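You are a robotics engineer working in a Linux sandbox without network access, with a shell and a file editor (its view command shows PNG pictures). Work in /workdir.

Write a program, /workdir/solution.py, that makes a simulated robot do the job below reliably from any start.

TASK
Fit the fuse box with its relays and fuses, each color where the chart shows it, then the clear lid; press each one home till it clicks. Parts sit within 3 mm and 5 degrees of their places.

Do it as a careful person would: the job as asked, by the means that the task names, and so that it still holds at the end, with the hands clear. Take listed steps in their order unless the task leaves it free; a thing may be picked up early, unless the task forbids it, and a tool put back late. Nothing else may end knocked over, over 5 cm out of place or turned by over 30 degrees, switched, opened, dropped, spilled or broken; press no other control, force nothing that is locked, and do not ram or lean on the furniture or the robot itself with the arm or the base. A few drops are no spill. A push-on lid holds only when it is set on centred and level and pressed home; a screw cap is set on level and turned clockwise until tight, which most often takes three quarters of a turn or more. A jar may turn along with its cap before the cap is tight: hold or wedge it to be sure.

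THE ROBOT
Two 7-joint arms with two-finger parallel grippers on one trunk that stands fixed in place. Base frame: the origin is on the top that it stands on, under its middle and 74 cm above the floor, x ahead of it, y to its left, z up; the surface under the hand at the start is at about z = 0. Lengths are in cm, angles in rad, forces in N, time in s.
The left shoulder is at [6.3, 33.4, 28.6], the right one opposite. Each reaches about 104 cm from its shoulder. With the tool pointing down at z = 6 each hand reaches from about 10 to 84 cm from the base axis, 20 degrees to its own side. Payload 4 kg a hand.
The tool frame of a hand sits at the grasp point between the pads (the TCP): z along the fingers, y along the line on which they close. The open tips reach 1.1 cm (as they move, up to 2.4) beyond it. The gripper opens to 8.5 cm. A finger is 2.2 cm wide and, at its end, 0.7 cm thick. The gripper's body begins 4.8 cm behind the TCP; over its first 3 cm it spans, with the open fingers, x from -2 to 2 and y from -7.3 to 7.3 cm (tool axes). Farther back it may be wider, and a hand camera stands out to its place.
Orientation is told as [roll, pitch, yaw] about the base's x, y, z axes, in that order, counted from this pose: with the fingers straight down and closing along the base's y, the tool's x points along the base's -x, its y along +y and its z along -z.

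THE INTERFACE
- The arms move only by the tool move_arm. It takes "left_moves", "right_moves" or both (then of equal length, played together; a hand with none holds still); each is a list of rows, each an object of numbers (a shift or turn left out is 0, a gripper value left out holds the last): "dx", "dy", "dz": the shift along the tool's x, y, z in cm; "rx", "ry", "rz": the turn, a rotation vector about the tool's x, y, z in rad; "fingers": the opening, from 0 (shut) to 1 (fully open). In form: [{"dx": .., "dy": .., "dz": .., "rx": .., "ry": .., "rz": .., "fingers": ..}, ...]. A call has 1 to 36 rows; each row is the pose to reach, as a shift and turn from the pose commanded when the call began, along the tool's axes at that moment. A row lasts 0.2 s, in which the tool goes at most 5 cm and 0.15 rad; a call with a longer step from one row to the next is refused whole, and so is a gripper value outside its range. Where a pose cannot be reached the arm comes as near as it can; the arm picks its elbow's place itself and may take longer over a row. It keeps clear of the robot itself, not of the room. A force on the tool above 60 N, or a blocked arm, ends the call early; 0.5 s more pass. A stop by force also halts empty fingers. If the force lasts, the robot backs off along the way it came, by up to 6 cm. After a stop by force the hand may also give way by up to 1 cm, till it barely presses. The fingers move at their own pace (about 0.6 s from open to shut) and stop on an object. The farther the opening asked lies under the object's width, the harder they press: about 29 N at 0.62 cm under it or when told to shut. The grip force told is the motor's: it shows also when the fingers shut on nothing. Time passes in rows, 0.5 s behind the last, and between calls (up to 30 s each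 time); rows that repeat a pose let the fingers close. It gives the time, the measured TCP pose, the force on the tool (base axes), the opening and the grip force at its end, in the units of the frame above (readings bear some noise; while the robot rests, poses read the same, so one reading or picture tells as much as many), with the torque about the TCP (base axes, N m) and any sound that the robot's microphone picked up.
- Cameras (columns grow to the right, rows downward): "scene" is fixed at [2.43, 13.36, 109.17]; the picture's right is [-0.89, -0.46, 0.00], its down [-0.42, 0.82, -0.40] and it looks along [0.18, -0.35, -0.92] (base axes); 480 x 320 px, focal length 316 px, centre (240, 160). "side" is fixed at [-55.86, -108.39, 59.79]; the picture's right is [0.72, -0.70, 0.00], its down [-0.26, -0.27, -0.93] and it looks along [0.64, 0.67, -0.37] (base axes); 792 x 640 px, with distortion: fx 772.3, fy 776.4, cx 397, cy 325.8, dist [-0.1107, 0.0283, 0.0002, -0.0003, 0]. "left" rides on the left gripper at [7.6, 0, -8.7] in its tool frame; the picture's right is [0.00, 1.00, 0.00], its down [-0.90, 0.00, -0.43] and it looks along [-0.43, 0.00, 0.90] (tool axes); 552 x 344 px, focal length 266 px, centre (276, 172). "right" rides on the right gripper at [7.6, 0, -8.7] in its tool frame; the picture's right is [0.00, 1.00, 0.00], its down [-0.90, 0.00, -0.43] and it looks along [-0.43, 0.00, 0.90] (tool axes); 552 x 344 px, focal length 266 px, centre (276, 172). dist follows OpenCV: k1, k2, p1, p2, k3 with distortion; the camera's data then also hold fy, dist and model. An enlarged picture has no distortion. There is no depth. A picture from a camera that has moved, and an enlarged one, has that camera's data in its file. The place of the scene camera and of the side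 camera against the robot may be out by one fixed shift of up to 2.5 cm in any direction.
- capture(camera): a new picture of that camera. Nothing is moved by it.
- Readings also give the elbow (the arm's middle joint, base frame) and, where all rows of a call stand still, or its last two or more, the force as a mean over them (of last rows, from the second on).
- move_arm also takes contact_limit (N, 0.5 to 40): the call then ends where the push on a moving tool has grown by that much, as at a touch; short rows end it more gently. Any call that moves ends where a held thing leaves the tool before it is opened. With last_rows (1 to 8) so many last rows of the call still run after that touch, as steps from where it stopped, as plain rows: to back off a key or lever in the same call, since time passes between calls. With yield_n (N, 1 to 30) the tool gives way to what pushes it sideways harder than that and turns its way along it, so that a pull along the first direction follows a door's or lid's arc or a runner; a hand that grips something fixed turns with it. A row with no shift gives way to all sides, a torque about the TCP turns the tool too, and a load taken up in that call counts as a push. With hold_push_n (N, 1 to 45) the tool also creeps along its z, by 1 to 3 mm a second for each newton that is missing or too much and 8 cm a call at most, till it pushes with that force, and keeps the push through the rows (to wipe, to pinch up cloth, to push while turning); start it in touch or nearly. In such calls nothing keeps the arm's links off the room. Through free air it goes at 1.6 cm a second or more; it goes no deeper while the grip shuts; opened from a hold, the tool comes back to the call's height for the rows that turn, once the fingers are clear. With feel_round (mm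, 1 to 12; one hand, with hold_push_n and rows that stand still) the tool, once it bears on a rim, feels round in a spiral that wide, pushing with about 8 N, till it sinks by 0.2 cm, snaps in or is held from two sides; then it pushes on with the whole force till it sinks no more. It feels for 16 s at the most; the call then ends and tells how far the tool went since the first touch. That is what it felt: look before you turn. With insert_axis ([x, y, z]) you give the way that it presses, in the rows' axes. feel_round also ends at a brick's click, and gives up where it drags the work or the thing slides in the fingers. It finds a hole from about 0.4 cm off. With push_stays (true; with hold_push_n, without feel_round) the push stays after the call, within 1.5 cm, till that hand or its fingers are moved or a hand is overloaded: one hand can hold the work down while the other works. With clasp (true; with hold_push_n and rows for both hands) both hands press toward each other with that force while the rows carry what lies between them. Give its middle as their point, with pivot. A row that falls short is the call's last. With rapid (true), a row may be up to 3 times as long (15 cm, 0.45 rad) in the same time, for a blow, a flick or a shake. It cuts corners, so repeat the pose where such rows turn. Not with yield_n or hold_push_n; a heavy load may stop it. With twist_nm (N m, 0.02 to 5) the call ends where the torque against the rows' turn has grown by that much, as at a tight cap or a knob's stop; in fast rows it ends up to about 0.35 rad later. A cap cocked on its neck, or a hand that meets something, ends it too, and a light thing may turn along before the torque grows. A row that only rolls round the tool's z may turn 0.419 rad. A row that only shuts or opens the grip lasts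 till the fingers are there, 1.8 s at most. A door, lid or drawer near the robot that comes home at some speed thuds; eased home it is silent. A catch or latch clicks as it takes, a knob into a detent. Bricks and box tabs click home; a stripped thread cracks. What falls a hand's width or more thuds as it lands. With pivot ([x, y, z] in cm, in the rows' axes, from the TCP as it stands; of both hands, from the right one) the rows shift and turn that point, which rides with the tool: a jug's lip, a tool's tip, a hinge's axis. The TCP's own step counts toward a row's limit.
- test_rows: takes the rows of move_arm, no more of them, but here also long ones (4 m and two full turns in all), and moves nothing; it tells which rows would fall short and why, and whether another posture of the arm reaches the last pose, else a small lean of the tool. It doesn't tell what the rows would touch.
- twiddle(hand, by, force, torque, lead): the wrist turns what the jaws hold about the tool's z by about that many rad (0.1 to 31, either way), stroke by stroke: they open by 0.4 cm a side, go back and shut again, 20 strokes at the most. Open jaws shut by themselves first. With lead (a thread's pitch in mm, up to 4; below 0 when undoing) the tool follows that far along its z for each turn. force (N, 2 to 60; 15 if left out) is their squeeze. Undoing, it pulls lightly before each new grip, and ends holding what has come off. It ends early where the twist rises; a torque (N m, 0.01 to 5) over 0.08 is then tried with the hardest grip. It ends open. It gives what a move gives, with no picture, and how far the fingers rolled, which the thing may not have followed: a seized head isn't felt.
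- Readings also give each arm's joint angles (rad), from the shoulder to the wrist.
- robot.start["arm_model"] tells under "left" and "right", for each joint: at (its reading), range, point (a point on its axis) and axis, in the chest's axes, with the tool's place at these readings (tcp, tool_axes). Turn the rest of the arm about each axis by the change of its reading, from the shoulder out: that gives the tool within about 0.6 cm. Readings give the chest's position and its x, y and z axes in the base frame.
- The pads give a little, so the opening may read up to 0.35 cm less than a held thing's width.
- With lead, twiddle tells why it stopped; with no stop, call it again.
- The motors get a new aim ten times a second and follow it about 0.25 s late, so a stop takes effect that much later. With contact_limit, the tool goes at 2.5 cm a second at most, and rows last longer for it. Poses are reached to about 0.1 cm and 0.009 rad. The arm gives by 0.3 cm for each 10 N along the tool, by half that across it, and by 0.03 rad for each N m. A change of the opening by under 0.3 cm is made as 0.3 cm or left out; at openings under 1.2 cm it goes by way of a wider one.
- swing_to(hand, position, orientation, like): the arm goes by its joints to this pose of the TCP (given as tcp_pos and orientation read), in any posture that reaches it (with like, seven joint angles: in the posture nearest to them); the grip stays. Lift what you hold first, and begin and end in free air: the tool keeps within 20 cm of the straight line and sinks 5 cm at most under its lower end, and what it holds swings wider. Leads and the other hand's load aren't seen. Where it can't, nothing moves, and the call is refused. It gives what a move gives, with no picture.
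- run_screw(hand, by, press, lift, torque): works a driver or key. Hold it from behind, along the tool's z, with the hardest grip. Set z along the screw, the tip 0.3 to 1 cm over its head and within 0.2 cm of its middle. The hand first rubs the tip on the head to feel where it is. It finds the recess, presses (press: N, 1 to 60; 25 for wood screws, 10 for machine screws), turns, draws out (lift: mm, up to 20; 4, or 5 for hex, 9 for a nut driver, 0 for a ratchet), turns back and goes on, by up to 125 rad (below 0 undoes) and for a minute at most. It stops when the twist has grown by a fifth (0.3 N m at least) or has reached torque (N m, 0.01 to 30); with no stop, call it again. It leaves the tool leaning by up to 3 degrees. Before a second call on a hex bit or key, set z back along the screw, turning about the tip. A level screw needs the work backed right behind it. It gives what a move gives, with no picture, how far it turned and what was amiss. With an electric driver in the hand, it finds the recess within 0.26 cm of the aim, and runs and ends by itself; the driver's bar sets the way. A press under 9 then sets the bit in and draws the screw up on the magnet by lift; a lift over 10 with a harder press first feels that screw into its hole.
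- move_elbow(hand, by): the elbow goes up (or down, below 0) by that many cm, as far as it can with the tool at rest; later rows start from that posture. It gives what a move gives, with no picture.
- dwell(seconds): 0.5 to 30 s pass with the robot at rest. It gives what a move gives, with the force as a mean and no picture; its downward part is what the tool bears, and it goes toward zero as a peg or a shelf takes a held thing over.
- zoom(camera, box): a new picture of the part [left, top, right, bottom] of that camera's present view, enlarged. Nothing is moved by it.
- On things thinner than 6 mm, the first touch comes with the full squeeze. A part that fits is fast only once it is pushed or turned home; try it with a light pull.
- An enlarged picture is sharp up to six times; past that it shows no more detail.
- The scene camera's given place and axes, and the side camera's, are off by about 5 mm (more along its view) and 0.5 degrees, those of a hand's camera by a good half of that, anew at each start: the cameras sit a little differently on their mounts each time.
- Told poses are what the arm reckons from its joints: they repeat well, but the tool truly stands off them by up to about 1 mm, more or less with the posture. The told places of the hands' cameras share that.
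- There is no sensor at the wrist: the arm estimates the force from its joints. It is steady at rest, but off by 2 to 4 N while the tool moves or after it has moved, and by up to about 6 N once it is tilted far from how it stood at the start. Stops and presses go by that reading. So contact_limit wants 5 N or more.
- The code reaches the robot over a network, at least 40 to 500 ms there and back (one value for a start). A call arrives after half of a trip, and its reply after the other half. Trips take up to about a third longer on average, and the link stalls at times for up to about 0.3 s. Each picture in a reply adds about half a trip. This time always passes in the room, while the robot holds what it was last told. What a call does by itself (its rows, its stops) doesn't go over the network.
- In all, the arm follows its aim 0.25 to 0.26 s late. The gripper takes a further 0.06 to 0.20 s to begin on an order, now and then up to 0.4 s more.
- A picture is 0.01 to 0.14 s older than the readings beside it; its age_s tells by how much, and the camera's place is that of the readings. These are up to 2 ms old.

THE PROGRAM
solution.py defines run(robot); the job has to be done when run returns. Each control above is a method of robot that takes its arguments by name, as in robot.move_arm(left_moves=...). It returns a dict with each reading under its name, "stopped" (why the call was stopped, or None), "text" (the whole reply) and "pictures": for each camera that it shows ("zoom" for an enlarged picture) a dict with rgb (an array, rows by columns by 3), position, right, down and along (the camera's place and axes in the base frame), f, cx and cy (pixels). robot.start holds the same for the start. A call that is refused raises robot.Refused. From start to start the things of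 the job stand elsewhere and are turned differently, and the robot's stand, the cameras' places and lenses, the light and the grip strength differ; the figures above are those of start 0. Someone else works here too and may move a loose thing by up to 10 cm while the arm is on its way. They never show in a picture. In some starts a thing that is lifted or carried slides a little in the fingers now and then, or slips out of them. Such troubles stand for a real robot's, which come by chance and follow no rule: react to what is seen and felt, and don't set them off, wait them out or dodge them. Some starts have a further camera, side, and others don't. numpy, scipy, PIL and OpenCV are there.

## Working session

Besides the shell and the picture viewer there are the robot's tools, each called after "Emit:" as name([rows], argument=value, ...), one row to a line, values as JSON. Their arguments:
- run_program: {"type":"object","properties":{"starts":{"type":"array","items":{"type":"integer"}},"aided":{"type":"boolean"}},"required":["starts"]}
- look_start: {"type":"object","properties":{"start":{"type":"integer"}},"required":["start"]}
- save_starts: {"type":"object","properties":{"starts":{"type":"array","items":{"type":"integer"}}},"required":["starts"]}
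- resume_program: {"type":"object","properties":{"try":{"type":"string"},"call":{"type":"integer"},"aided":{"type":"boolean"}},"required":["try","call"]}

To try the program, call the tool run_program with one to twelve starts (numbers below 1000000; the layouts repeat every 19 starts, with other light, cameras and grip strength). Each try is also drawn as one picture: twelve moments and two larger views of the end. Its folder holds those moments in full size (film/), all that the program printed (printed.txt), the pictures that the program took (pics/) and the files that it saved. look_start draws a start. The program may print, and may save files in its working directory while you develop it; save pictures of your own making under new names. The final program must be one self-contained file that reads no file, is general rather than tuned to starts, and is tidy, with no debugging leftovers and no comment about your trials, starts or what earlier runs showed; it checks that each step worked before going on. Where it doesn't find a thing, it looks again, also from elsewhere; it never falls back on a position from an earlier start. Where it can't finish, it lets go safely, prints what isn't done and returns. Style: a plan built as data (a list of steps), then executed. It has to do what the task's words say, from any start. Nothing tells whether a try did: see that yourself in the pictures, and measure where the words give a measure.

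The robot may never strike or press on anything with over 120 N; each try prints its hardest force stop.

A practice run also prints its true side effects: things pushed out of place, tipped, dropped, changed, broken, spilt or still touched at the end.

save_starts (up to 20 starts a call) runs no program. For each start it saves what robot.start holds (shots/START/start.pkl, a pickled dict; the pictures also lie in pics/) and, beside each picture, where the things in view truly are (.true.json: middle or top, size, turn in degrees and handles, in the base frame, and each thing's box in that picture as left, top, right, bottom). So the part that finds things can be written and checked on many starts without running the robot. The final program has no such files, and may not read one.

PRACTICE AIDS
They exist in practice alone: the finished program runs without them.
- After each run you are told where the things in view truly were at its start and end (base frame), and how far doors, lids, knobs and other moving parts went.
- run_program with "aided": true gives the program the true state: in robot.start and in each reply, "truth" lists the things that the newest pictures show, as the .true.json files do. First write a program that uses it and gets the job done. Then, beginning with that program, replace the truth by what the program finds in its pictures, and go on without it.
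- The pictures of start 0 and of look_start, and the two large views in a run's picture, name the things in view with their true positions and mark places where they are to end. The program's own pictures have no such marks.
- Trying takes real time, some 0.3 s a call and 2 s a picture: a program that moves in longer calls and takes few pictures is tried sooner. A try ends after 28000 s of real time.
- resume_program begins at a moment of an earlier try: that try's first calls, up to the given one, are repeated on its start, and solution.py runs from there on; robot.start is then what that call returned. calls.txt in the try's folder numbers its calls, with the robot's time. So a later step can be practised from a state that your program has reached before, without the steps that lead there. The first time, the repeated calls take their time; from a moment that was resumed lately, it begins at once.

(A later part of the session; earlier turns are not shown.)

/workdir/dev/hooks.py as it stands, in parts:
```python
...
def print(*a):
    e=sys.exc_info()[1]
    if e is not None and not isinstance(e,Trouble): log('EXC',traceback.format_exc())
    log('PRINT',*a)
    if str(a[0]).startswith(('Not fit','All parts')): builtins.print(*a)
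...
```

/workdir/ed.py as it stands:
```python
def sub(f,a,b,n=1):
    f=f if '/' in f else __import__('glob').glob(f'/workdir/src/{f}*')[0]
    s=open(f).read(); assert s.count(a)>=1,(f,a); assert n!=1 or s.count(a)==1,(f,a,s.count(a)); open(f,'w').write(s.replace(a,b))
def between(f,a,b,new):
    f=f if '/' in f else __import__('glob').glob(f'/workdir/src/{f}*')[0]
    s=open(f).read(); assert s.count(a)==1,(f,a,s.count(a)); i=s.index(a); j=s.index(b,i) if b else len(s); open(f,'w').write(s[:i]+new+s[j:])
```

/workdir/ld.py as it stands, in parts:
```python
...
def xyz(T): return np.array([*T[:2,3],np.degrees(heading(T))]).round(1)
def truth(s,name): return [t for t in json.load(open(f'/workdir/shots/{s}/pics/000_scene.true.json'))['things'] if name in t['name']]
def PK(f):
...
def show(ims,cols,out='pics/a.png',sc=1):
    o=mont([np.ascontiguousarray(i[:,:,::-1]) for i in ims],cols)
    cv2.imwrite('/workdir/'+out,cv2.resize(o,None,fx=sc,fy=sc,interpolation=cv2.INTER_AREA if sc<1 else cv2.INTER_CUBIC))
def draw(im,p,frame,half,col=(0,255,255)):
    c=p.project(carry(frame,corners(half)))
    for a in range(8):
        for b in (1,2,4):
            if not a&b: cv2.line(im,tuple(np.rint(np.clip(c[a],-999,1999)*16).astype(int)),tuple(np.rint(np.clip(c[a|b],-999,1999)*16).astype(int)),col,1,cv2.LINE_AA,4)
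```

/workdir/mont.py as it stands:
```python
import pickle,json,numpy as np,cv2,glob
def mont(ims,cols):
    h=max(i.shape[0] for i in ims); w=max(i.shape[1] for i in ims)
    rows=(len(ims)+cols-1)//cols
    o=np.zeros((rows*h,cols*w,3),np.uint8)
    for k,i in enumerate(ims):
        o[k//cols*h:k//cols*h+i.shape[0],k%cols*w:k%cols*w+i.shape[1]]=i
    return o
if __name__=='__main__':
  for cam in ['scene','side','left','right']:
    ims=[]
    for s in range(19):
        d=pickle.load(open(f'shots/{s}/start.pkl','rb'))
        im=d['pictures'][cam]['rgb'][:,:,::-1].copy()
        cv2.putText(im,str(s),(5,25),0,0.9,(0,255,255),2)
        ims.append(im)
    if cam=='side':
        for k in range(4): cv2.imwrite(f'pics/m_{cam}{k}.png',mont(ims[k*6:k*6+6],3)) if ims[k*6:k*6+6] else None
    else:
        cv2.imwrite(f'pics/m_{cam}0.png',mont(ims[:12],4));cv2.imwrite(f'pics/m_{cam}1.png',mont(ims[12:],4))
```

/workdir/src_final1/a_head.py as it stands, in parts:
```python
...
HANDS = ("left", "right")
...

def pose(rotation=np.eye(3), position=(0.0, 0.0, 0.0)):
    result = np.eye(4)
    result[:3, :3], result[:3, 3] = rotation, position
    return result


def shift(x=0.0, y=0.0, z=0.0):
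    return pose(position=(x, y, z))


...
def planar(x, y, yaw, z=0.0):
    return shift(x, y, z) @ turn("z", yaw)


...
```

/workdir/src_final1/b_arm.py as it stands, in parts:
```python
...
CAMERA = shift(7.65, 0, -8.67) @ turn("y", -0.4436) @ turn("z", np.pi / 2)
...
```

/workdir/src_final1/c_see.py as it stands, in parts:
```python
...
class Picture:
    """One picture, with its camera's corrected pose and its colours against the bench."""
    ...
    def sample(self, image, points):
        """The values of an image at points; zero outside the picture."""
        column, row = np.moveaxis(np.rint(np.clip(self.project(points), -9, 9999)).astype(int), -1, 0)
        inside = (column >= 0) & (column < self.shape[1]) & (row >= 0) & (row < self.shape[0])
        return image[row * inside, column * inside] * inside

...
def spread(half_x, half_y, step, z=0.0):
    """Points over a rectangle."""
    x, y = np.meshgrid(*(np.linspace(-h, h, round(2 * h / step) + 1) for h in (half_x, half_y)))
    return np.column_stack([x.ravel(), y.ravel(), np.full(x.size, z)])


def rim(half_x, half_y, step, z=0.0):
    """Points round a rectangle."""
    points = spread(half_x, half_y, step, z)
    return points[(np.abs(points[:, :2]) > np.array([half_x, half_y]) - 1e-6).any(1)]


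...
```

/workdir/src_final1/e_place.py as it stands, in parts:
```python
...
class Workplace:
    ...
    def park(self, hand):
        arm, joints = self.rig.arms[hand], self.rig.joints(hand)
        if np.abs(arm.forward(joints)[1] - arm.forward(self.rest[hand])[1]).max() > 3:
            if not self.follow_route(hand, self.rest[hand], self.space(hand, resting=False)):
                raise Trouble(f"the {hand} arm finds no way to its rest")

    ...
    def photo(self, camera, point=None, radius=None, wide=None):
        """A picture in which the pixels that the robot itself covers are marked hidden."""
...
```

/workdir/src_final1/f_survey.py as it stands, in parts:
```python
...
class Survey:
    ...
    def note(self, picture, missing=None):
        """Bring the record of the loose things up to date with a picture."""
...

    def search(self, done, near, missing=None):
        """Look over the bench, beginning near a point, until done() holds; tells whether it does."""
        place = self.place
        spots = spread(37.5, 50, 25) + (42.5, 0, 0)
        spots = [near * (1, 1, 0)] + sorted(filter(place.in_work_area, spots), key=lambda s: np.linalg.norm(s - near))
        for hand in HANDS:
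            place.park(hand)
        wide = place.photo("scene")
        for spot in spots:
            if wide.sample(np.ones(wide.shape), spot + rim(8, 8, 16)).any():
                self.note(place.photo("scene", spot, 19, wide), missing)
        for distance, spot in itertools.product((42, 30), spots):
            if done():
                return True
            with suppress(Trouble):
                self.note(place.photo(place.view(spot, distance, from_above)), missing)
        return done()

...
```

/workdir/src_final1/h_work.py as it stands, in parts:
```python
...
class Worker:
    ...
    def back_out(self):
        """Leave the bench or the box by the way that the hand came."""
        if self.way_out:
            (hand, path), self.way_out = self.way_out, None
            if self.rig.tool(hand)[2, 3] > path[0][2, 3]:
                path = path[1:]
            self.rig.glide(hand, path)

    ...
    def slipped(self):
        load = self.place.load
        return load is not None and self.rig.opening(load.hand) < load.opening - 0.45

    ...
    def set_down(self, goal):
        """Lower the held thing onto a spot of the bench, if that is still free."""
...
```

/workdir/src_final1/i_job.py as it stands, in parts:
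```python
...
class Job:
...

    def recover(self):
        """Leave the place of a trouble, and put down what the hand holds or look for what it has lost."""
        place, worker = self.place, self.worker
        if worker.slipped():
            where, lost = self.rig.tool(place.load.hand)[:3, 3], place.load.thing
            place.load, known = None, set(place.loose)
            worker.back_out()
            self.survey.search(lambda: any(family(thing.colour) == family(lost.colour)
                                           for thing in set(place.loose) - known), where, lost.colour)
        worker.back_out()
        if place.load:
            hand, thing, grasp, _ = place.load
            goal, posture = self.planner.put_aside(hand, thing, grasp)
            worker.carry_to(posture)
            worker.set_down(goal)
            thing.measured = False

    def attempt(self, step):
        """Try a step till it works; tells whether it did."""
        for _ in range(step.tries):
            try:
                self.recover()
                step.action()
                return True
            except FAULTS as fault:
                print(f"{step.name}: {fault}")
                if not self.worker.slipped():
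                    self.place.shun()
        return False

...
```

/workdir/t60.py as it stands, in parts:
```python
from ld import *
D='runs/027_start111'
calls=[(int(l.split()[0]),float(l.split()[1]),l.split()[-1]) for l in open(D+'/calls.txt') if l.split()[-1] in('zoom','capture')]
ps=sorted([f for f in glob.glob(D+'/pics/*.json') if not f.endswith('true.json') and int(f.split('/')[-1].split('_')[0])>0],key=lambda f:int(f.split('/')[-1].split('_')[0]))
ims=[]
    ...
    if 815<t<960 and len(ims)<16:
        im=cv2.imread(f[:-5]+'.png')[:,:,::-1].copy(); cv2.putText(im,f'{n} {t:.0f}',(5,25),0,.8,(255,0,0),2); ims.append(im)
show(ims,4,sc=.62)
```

View /workdir/pics/a.png

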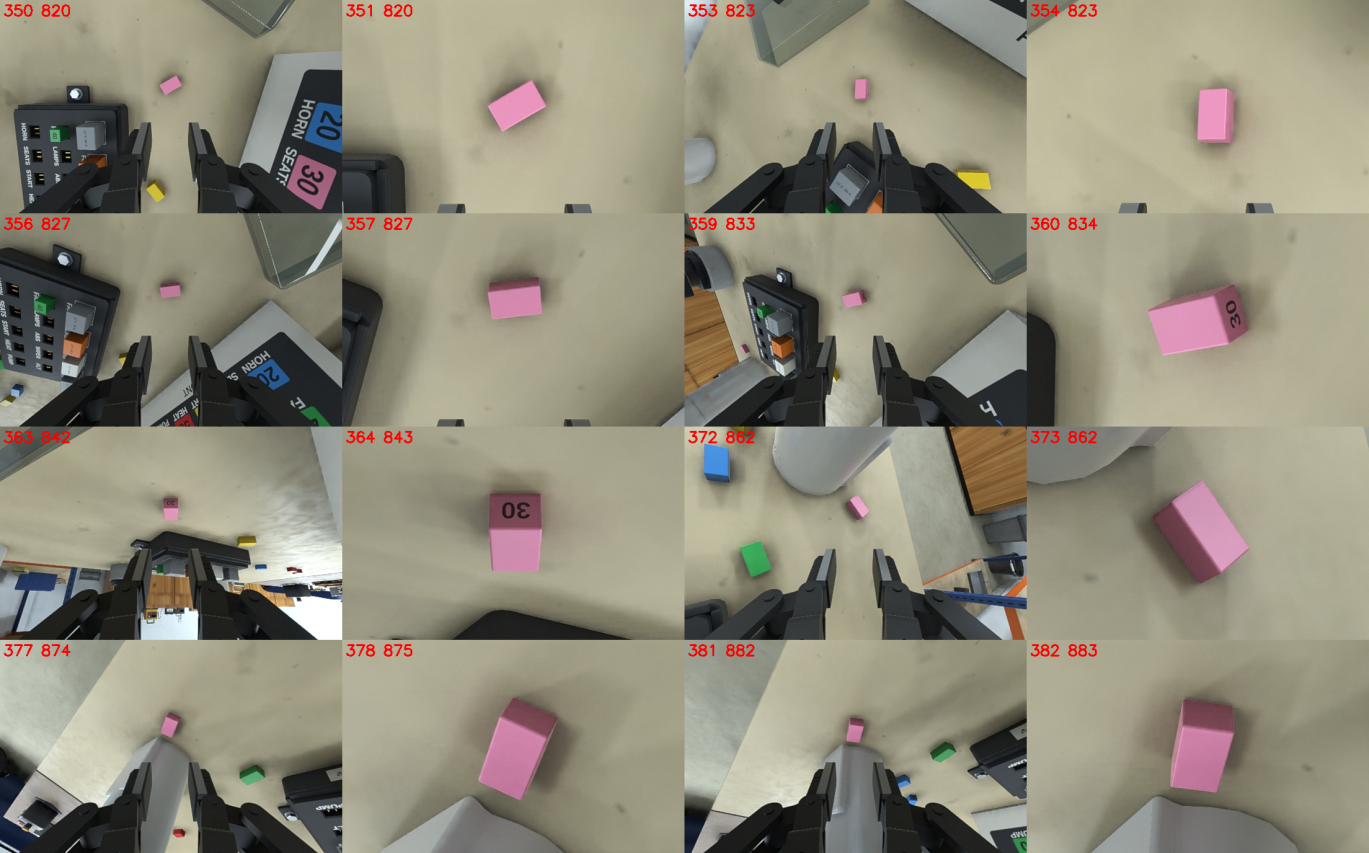

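```bash
cd /workdir && cat src/b_arm.py | sed -n 1,251p; cat > t61.py <<'E'
from ld import *
D='runs/027_start111'
calls=[(int(l.split()[0]),float(l.split()[1]),l.split()[-1]) for l in open(D+'/calls.txt') if l.split()[-1] in('zoom','capture')]
ps=sorted([f for f in glob.glob(D+'/pics/*.json') if not f.endswith('true.json') and int(f.split('/')[-1].split('_')[0])>0],key=lambda f:int(f.split('/')[-1].split('_')[0]))
ims=[]
for (n,t,k),f in zip(calls,ps):
    if 305<n<366 and k=='capture':
        d=json.load(open(f)); T=pose(np.array([d['right'],d['down'],d['along']]).T,d['position'])@np.linalg.inv(CAMERA)
        print(n,t,f.split('/')[-1],T[:3,3],T[:3,2],T[:3,0])
        im=cv2.imread(f[:-5]+'.png')[:,:,::-1].copy(); cv2.putText(im,f'{n} {t:.0f}',(5,25),0,.8,(255,0,0),2); ims.append(im)
show(ims,4,sc=.62)
E
python3 t61.py
```

```text
# ---------------------------------------------------------------------------- arms and free space

PAD_HALF = 1.1
COLUMN = 6.2
CAMERA = shift(7.65, 0, -8.67) @ turn("y", -0.4436) @ turn("z", np.pi / 2)


def finger_reach(opening):
    """How far the finger tips stand out beyond the TCP."""
    return np.interp(opening, (1.7, 3.0, 4.3, 6.5, 8.5), (2.38, 2.33, 2.17, 1.76, 1.07))


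def hand_balls(opening):
    """Balls (x, y, z, radius) that cover wrist, cameras and gripper, in the tool frame."""
    tip, side = finger_reach(opening), opening / 2
    balls = [(0, 0, -26, 5.4), (0, 0, -21, 5.0), (0, 0, -16, 4.9), (0, 0, -11.5, 4.7),
             (0, 0, -7.5, 3.2), (8.4, 0, -10, 2.6), (5.5, 0, -11, 1.6), (-4.7, 0, -9.8, 2.8),
             (6, 0, -15.7, 2.8)]
    for sign in (-1, 1):
        balls += [(5.7, 3 * sign, -15.7, 2.8), (0, 4.2 * sign, -7, 2.6),
                  (0, (side / 2 + 3.4) * sign, tip / 2 - 5.4, 2.3),
                  (0, (side + 1.2) * sign, tip - 4.6, 1.6)]
        balls += [(x, (side + 0.37) * sign, tip - back, 0.42)
                  for x in (-0.7, 0.7) for back in (0.42, 1.4, 2.5)]
        balls += [(x, (side + 0.6) * sign, tip - 0.2, 0.2) for x in (-0.98, 0.98)]
    return np.array(balls, float)


def finger_hulls(opening):
    """Corner points of the pads and the links behind them, as the hand camera has them in view."""
    tip, side = finger_reach(opening), opening / 2
    pad = corners((1.2, 0.45, 2.0)) + (0, side + 0.4, tip - 1.9)
    link = np.vstack([corners((1.6, 1.3, 1.0)) + (0, side + 1.25, tip - 4.4),
                      corners((2.1, 2.0, 1.0)) + (0, side / 2 + 3.4, -5.5)])
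    return [points * (1, sign, 1) for points in (pad, link) for sign in (-1, 1)]


def spin(axis, angles):
    """Rotation matrices about one axis."""
    skew = np.cross(np.eye(3), axis)
    angles = angles[:, None, None]
    return np.eye(3) + np.sin(angles) * skew + (1 - np.cos(angles)) * (skew @ skew)


class Arm:
    """The kinematics of one arm; every method works on a batch of postures or poses."""

    MARGIN = 0.1

    def __init__(self, model, chest):
        self.home = np.array(model["at"])
        self.low, self.high = np.array(model["range"]).T
        self.points = carry(chest, model["point"])
        self.axes = unit(np.array(model["axis"]) @ chest[:3, :3].T)
        axes = Rotation.from_matrix(np.array(model["tool_axes"]).T).as_matrix()
        self.tool = chest @ pose(axes, model["tcp"])
        tool, points, axes = (part[0] for part in self.forward(np.zeros(7)))
        self.signs = np.sign(axes.sum(1))
        self.straight = tool[:3, :3]
        self.shoulder = np.append(points[0, :2], points[1, 2])
        self.lengths = np.diff([points[1, 2], points[3, 2], points[5, 2], tool[2, 3]])

    def forward(self, joints):
        """Tool poses, and the points and axes of the joints."""
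        moved = np.atleast_2d(joints) - self.home
        frame = np.tile(np.eye(4), (len(moved), 1, 1))
        points, axes = np.empty((2, len(moved), 7, 3))
        for j in range(7):
            rotation = frame[:, :3, :3]
            points[:, j] = rotation @ self.points[j] + frame[:, :3, 3]
            axes[:, j] = rotation @ self.axes[j]
            frame[:, :3, :3] = rotation @ spin(self.axes[j], moved[:, j])
            frame[:, :3, 3] = points[:, j] - frame[:, :3, :3] @ self.points[j]
        return frame @ self.tool, points, axes

    def follow(self, targets, joints, rounds=5):
        """The postures nearest the given ones that reach the targets, and whether they do."""
        joints = np.array(np.atleast_2d(joints))
        for _ in range(rounds):
            tool, points, axes = self.forward(joints)
            slip = targets[..., :3, :3] @ tool[:, :3, :3].transpose(0, 2, 1)
            miss = np.hstack([(targets[..., :3, 3] - tool[:, :3, 3]) / 30,
                              Rotation.from_matrix(slip).as_rotvec()])
            lever = np.cross(axes, tool[:, None, :3, 3] - points) / 30
            slope = np.concatenate([lever, axes], 2)
            damped = slope.transpose(0, 2, 1) @ slope + 2e-4 * np.eye(6)
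            step = (slope @ np.linalg.solve(damped, miss[..., None]))[..., 0]
            joints += step / np.maximum(1, np.abs(step).max(1, keepdims=True) / 0.4)
        inside = ((joints > self.low + self.MARGIN) & (joints < self.high - self.MARGIN)).all(1)
        return joints, inside & (joints[:, 3] > 0.25) & (np.linalg.norm(miss, axis=1) < 2e-3)

    def postures(self, targets, swivels=(0.0, -0.45, 0.45, -0.9, 0.9)):
        """Postures that reach the targets: the target's index, the joints, and how strained."""
        upper, fore, hand = self.lengths
        span = targets[:, :3, 3] - hand * targets[:, :3, 2] - self.shoulder
        length = np.linalg.norm(span, axis=1)
        near = np.flatnonzero((length < upper + fore - 0.5) & (length > 25))
        index, swivel = np.repeat(near, len(swivels)), np.tile(swivels, len(near))
        if not len(index):
            return index, np.empty((0, 7)), swivel
        span, length = span[index], length[index, None]
        side = unit(np.cross(UP, span))
        lifted = (np.cos(swivel)[:, None] * np.cross(unit(span), side)
                  + np.sin(swivel)[:, None] * side)
        along = (upper ** 2 + length ** 2 - fore ** 2) / (2 * length)
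        elbow = along * unit(span) + np.sqrt(upper ** 2 - along ** 2) * lifted
        ahead = np.where((elbow[:, :2] * span[:, :2]).sum(1) < 0, -1, 1)
        angles, rotation = [], np.eye(3)
        for link, sign in ((elbow, ahead), (span - elbow, 1), (targets[index, :3, 2], 1)):
            x, y, z = (unit(link)[:, None] @ rotation)[:, 0].T
            angles += [np.arctan2(sign * y, sign * x), sign * np.arccos(np.clip(z, -1, 1))]
            rotation = rotation @ spin(UP, angles[-2]) @ spin((0, 1, 0), angles[-1])
        rest = rotation.transpose(0, 2, 1) @ targets[index, :3, :3] @ self.straight.T
        angles.append(np.arctan2(rest[:, 1, 0], rest[:, 0, 0]))
        joints = np.stack(angles, 1) * self.signs
        likely = ((joints > self.low) & (joints < self.high)).all(1)
        index, swivel, joints = index[likely], swivel[likely], joints[likely]
        if not len(index):
            return index, joints, swivel
        joints, reached = self.follow(targets[index], joints)
        room = np.minimum(joints - self.low, self.high - joints)
        x, y, _ = self.forward(joints)[1][:, 3].T
        by_mast = np.maximum(0, 16 - x) * np.clip((26 - y * np.sign(self.shoulder[1])) / 10, 0, 1)
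        strain = 2 * swivel ** 2 + 4 * np.maximum(0, 0.45 - room).sum(1) + 0.3 * by_mast
        return index[reached], joints[reached], strain[reached]

    def rods(self, joints):
        """Column, upper arm, forearm, hand and camera as (start, end, radius)."""
        tool, points, _ = (part[0] for part in self.forward(joints))
        return [(self.shoulder * (1, 1, 0), self.shoulder, COLUMN), (points[1], points[3], 6.5),
                (points[3], points[5], 6.0), (points[5], carry(tool, (0, 0, -4)), 7.0),
                (carry(tool, (5, 0, -16)), carry(tool, (7, 0, -10)), 5.0)]

    def balls(self, joints, tool_balls):
        """Centres and radii of balls that cover the links (the first nine) and the hand."""
        tool, points, _ = self.forward(joints)
        share = np.array([0.3, 0.55, 0.8, 1.0, 0.2, 0.4, 0.6, 0.8, 1.0])[:, None]
        start, end = points[:, [1] * 4 + [3] * 5], points[:, [3] * 4 + [5] * 5]
        hand = tool_balls[:, :3] @ tool[:, :3, :3].transpose(0, 2, 1) + tool[:, None, :3, 3]
        radii = np.append([7, 7, 7.5, 8.5, 7, 6.5, 6.5, 6.5, 7], tool_balls[:, 3])
        return np.concatenate([start + share * (end - start), hand], 1), radii


def block_distance(points, block):
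    frame, half = block
    beyond = np.abs((points - frame[:3, 3]) @ frame[:3, :3]) - half
    return np.linalg.norm(np.maximum(beyond, 0), axis=-1) + np.minimum(beyond.max(-1), 0)


def rod_distance(points, start, end, radius):
    line = end - start
    share = np.clip(((points - start) * line).sum(-1) / (line * line).sum(-1), 0, 1)
    return np.linalg.norm(points - start - share[..., None] * line, axis=-1) - radius


# What stands fixed on the robot's own footing: the camera mast and the arms' sockets.
MAST_RODS = [(np.array([0, 0, -1.0]), np.array([0, 0, 2.0]), 5.2),
             (np.array([0, 0, 2.0]), np.array([0, 0, 7.0]), 4.0),
             (np.array([0, 0, 11.0]), np.array([-22, 0, 91.0]), 2.6)]
MAST_BLOCKS = [(shift(-2.2, 0, 10), (9.6, 2.8, 1.4)), (shift(-8.4, 0, 10.5), (3.4, 3.4, 2.0))]


class Space:
    """The free space of one arm with its opening and load, while all else stands still."""

    def __init__(self, arm, rods, blocks, low_blocks, tool_balls):
        self.arm, self.rods, self.blocks, self.low_blocks = arm, rods, blocks, low_blocks
        self.tool_balls = tool_balls

    def gaps(self, centres, radii, links=0):
        """How far balls are from all else; the first few are the links, which pass over low blocks."""
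        gap = centres[..., 2] - radii + np.where(radii < 1, 0.4, -0.2)
        for rod in self.rods:
            gap = np.minimum(gap, rod_distance(centres, *rod) - radii)
        for first, blocks in ((0, self.blocks), (links, self.low_blocks)):
            for frame, half in blocks:
                extent = np.abs(frame[:3, :3]) @ half + 4
                near = (np.abs(centres - frame[:3, 3]) < extent + radii[:, None]).all(-1)
                near[:, :first] = False
                distance = block_distance(centres[near], (frame, half)) - radii[near.nonzero()[1]]
                gap[near] = np.minimum(gap[near], distance)
        return gap

    def room_for_hand(self, tools):
        centres = self.tool_balls[:, :3] @ tools[:, :3, :3].transpose(0, 2, 1) + tools[:, None, :3, 3]
        return self.gaps(centres, self.tool_balls[:, 3]).min(1)

    def clearance(self, joints):
        """The least distance between the arm and anything else, up to 4 cm, for each posture."""
        centres, radii = self.arm.balls(joints, self.tool_balls)
        gap = self.gaps(centres, radii, 8)
        shoulder = self.arm.shoulder
        column = rod_distance(centres[:, 8:], shoulder * (1, 1, 0), shoulder, COLUMN)
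        upper = rod_distance(centres[:, 8:], shoulder, centres[:, 3:4], 5.6)
        gap[:, 8:] = np.minimum(gap[:, 8:], np.minimum(column, upper) - radii[8:])
        return np.minimum(gap.min(1), 4)

    def stroke(self, joints, path):
        """Follow straight lines through the poses of path (batch, stop): joints, least clearance."""
        worst = self.clearance(joints)
        for target in path.transpose(1, 0, 2, 3):
            joints, reached = self.arm.follow(target, joints, 4)
            worst = np.minimum(worst, np.where(reached, self.clearance(joints), -np.inf))
        return joints, worst

    def route(self, start, goal, familiar, rng):
        """Postures between which the joints can move straight from start to goal, or None.

        It tries the way above the ends first, then familiar postures, then random ones.
        """
        ends = np.array([start, goal])
        slack = np.maximum(0, 2.0 - self.clearance(ends)) + 0.05

        def free(i, j):
            count = int(np.abs(nodes[i] - nodes[j]) @ (40, 40, 30, 30, 18, 18, 7)) + 3
            line = np.linspace(nodes[i], nodes[j], count)
            away = np.abs(line[:, None] - ends).max(2)
            needed = 2.0 - (slack * np.clip(1.5 - 3 * away, 0, 1)).max(1)
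            return (self.clearance(line) >= needed).all()

        nodes, tools = ends, self.arm.forward(ends)[0]
        for rise in (5, 12, 22, 32):
            raised, reached = self.arm.follow(shift(z=rise) @ tools, ends, 8)
            nodes = np.vstack([nodes, raised[reached]])
        known = {}
        for count in (0, 20, 70):
            mix = rng.random((count, 1))
            extra = start + mix * (goal - start) + rng.normal(0, 0.4, (count, 7))
            extra[:, 1] -= 0.25
            extra = np.clip(extra, self.arm.low + 0.15, self.arm.high - 0.15)
            if count:
                nodes, familiar = np.vstack([nodes, familiar, extra[self.clearance(extra) > 2.5]]), np.empty((0, 7))
            queue, done = [(0.0, 0.0, [0])], set()
            while queue:
                _, cost, way = heapq.heappop(queue)
                last, edge = way[-1], tuple(way[-2:])
                if last in done:
                    continue
                if len(way) > 1:
                    if edge not in known:
                        known[edge] = free(*edge)
                    if not known[edge]:
                        continue
                if last == 1:
                    return nodes[way[1:]]
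                done.add(last)
                for n in set(range(len(nodes))) - done:
                    further = cost + 0.3 + np.linalg.norm(nodes[n] - nodes[last])
                    guess = further + np.linalg.norm(nodes[n] - goal)
                    heapq.heappush(queue, (guess, further, way + [n]))
        return None
307 733.9 354_left.json [ 38.215 -20.959  12.145] [-0.447 -0.275 -0.851] [ 0.568 -0.823 -0.032]
311 742.1 358_left.json [ 32.83  -24.986  11.636] [-0.006  0.001 -1.   ] [ 0.991 -0.135 -0.006]
318 755.0 365_left.json [39.039  6.021 11.613] [-0.002  0.001 -1.   ] [ 0.865  0.501 -0.002]
325 771.1 373_left.json [44.405  9.138  9.945] [-0.576 -0.331 -0.748] [ 0.649  0.372 -0.664]
332 784.2 380_left.json [40.433  2.345 13.382] [-0.119  0.294 -0.948] [ 0.361 -0.877 -0.317]
335 788.5 383_left.json [36.302  3.225 13.305] [ 0.23   0.226 -0.946] [-0.667 -0.671 -0.323]
339 798.2 387_left.json [44.413  9.086  9.92 ] [-0.574 -0.331 -0.749] [ 0.647  0.377 -0.662]
347 814.3 396_left.json [40.48  12.704 12.006] [-0.081 -0.519 -0.851] [-0.976  0.213 -0.037]
350 819.5 399_left.json [39.639  1.378 15.847] [-0.044  0.318 -0.947] [0.014 0.948 0.318]
353 823.1 402_left.json [35.118 -1.519 13.676] [ 0.272  0.559 -0.783] [0.821 0.289 0.492]
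356 826.6 405_left.json [38.505  7.136 16.681] [ 0.05  -0.12  -0.992] [-0.382  0.915 -0.13 ]
359 833.0 408_left.json [45.832  7.252 11.954] [-0.511 -0.124 -0.851] [-0.18   0.983 -0.035]
363 842.3 412_left.json [44.317  9.099  9.883] [-0.571 -0.331 -0.751] [ 0.648  0.379 -0.66 ]
```

View /workdir/pics/a.png

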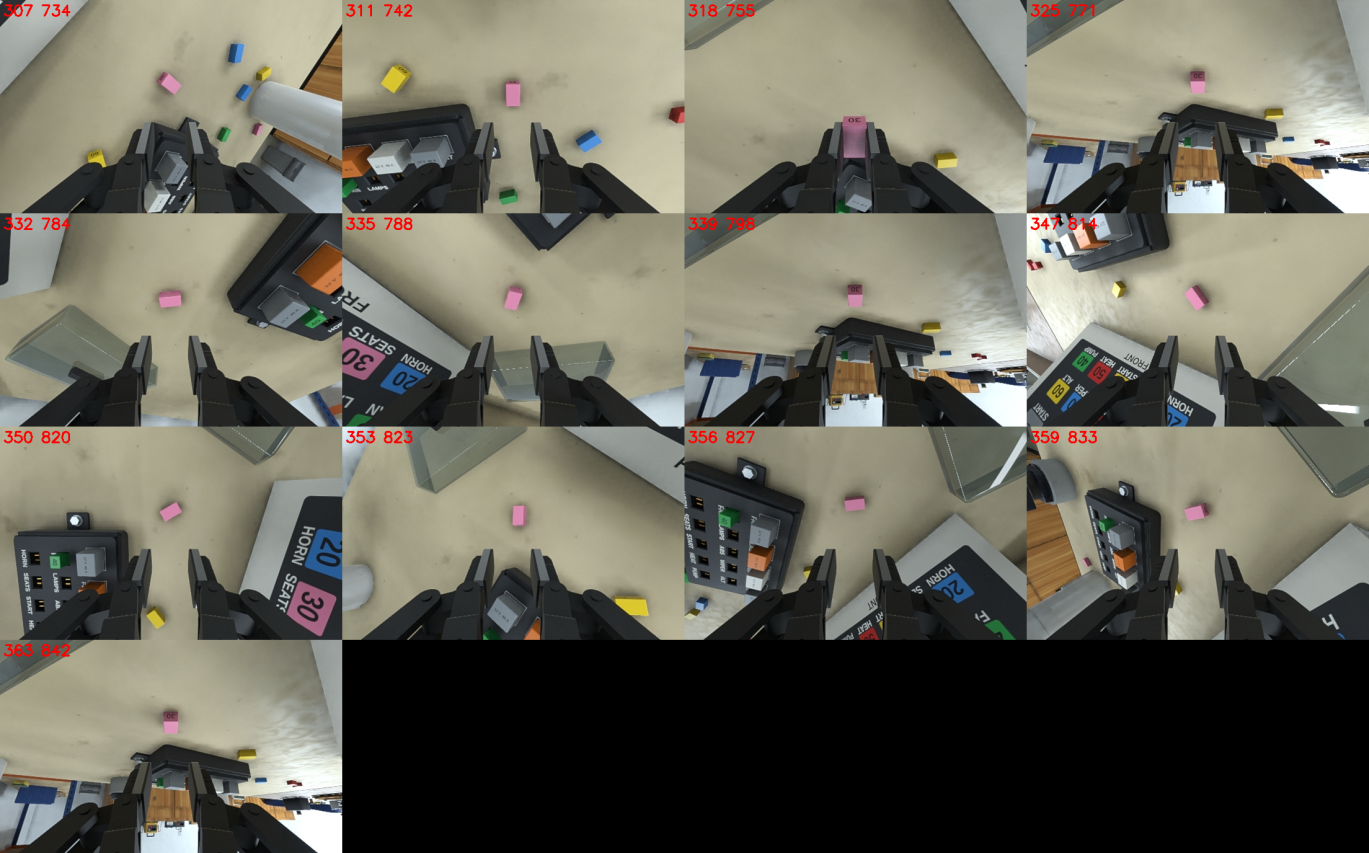

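```bash
cd /workdir && cat > t62.py <<'E'
from ld import *
from PIL import Image
def J(f):
    d=json.load(open(f)); d['rgb']=np.array(Image.open(f[:-5]+'.png').convert('RGB')); return Picture(d,np.eye(4))
ims=[]
for n in ('373','380','383','396','399','402'):
    p=J(f'runs/027_start111/pics/{n}_left.json'); im=p.rgb.copy()
    draw(im,p,planar(40.4,24.3,np.radians(149),2.05),(10.8,7.8,2.05))
    T=pose(np.column_stack([[0.648,0.379,-0.66],np.cross([-0.571,-0.331,-0.751],[0.648,0.379,-0.66]),[-0.571,-0.331,-0.751]]),(40.03,6.62,2.75))
    if n!='373': draw(im,p,T@shift(8.4,0,-10),(1.3,1.3,1.3),(255,0,0))
    ims.append(im)
show(ims,3,sc=.85)
E
python3 t62.py
```

```text
(no output)
```

View /workdir/pics/a.png

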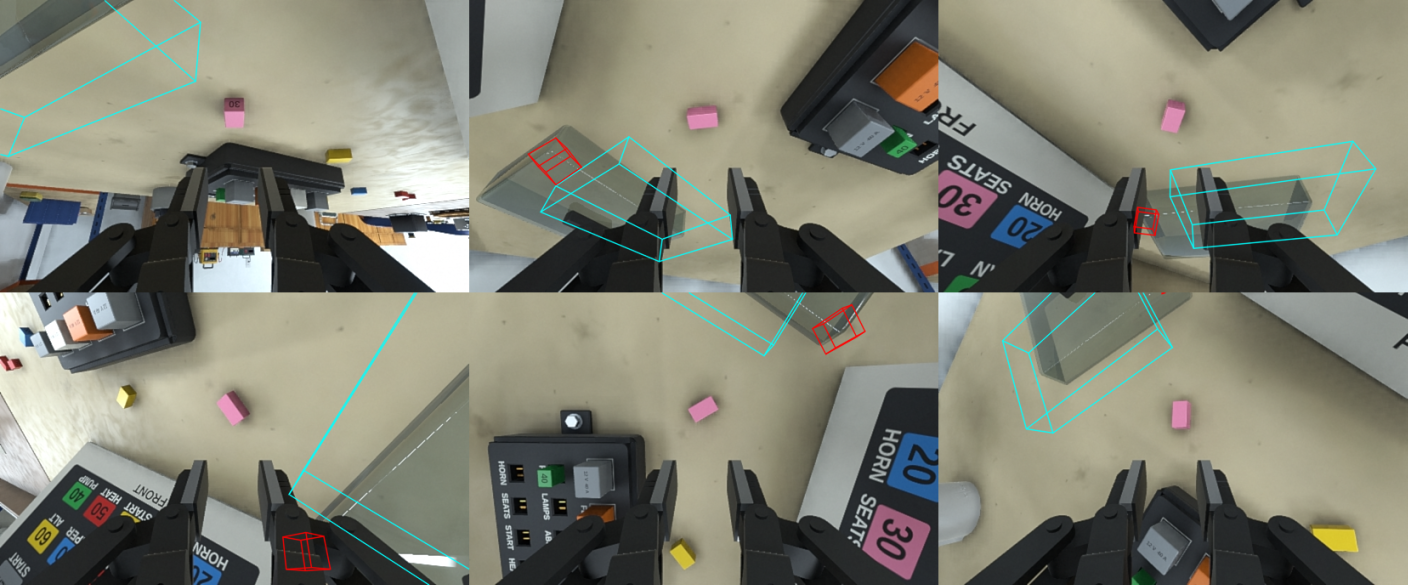

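```bash
cd /workdir && python3 - <<'E'
from ed import *
sub('f_','''    def search(self, done, near, missing=None):
        """Look over the bench, beginning near a point, until done() holds; tells whether it does."""
        place = self.place
        spots = spread(37.5, 50, 25) + (42.5, 0, 0)
        spots = [near * (1, 1, 0)] + sorted(filter(place.in_work_area, spots), key=lambda s: np.linalg.norm(s - near))
        for hand in HANDS:
            place.park(hand)
        wide = place.photo("scene")
        for spot in spots:
            if wide.sample(np.ones(wide.shape), spot + rim(8, 8, 16)).any():
                self.note(place.photo("scene", spot, 19, wide), missing)
        for distance, spot in itertools.product((42, 30), spots):
''','''    def spots(self, near):
        """Places to look at all over the bench, beginning with a point."""
        spots = filter(self.place.in_work_area, spread(37.5, 50, 25) + (42.5, 0, 0))
        return [near * (1, 1, 0)] + sorted(spots, key=lambda spot: np.linalg.norm(spot - near))

    def overlook(self, near, missing=None):
        """Go over the whole bench with the scene camera, the arms out of its way."""
        place = self.place
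        for hand in HANDS:
            place.park(hand)
        wide = place.photo("scene")
        for spot in self.spots(near):
            if wide.sample(np.ones(wide.shape), spot + rim(8, 8, 16)).any():
                self.note(place.photo("scene", spot, 19, wide), missing)

    def search(self, done, near, missing=None):
        """Look over the bench, beginning near a point, until done() holds; tells whether it does."""
        place = self.place
        self.overlook(near, missing)
        for distance, spot in itertools.product((42, 30), self.spots(near)):
''')
sub('i_','''    def recover(self):
        """Leave the place of a trouble, and put down what the hand holds or look for what it has lost."""
        place, worker = self.place, self.worker
        if worker.slipped():
''','''    def recover(self, failures):
        """Leave the place of a trouble, and put down what the hand holds or look for what it has lost.

        At every second failure of a step it looks whether things have been moved.
        """
        place, worker = self.place, self.worker
        if worker.slipped():
''')
sub('i_','''                                           for thing in set(place.loose) - known), where, lost.colour)
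        worker.back_out()
''','''                                           for thing in set(place.loose) - known), where, lost.colour)
            return
        worker.back_out()
''')
sub('i_','''            worker.set_down(goal)
            thing.measured = False

''','''            worker.set_down(goal)
            thing.measured = False
        if place.loose and failures and failures % 2 == 0:
            self.survey.overlook(place.box[:3, 3])

''')
sub('i_','''        for _ in range(step.tries):
            try:
                self.recover()
''','''        for failures in range(step.tries):
            try:
                self.recover(failures)
''')
E
./mk && python3 lint.py; sed -n '/def recover/,/def clear_hands/p' src/i_job.py; grep -c "fit the lid.*left the tool" runs/02[3-6]*/log.txt runs/027*/printed.txt | grep -v ":0"; for f in runs/024*/log.txt runs/027*/printed.txt; do echo -n "$(grep -c 'fit.*left the tool\|slipped out' $f) "; done
```

```text
unused run
unused __str__
    def recover(self, failures):
        """Leave the place of a trouble, and put down what the hand holds or look for what it has lost.

        At every second failure of a step it looks whether things have been moved.
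        """
        place, worker = self.place, self.worker
        if worker.slipped():
            where, lost = self.rig.tool(place.load.hand)[:3, 3], place.load.thing
            place.load, known = None, set(place.loose)
            worker.back_out()
            self.survey.search(lambda: any(family(thing.colour) == family(lost.colour)
                                           for thing in set(place.loose) - known), where, lost.colour)
            return
        worker.back_out()
        if place.load:
            hand, thing, grasp, _ = place.load
            goal, posture = self.planner.put_aside(hand, thing, grasp)
            worker.carry_to(posture)
            worker.set_down(goal)
            thing.measured = False
        if place.loose and failures and failures % 2 == 0:
            self.survey.overlook(place.box[:3, 3])

    def attempt(self, step):
        """Try a step till it works; tells whether it did."""
        for failures in range(step.tries):
            try:
                self.recover(failures)
                step.action()
                return True
            except FAULTS as fault:
                print(f"{step.name}: {fault}")
                if not self.worker.slipped():
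                    self.place.shun()
        return False

    def clear_hands(self):
runs/023_start40/log.txt:1
runs/023_start53/log.txt:1
runs/026_start82/log.txt:2
runs/026_start92/log.txt:1
runs/027_start107/printed.txt:3
2 1 0 0 2 0 2 0 0 0 0 0 0 0 0 4 0 3 0 4 6 0 0 0 
```

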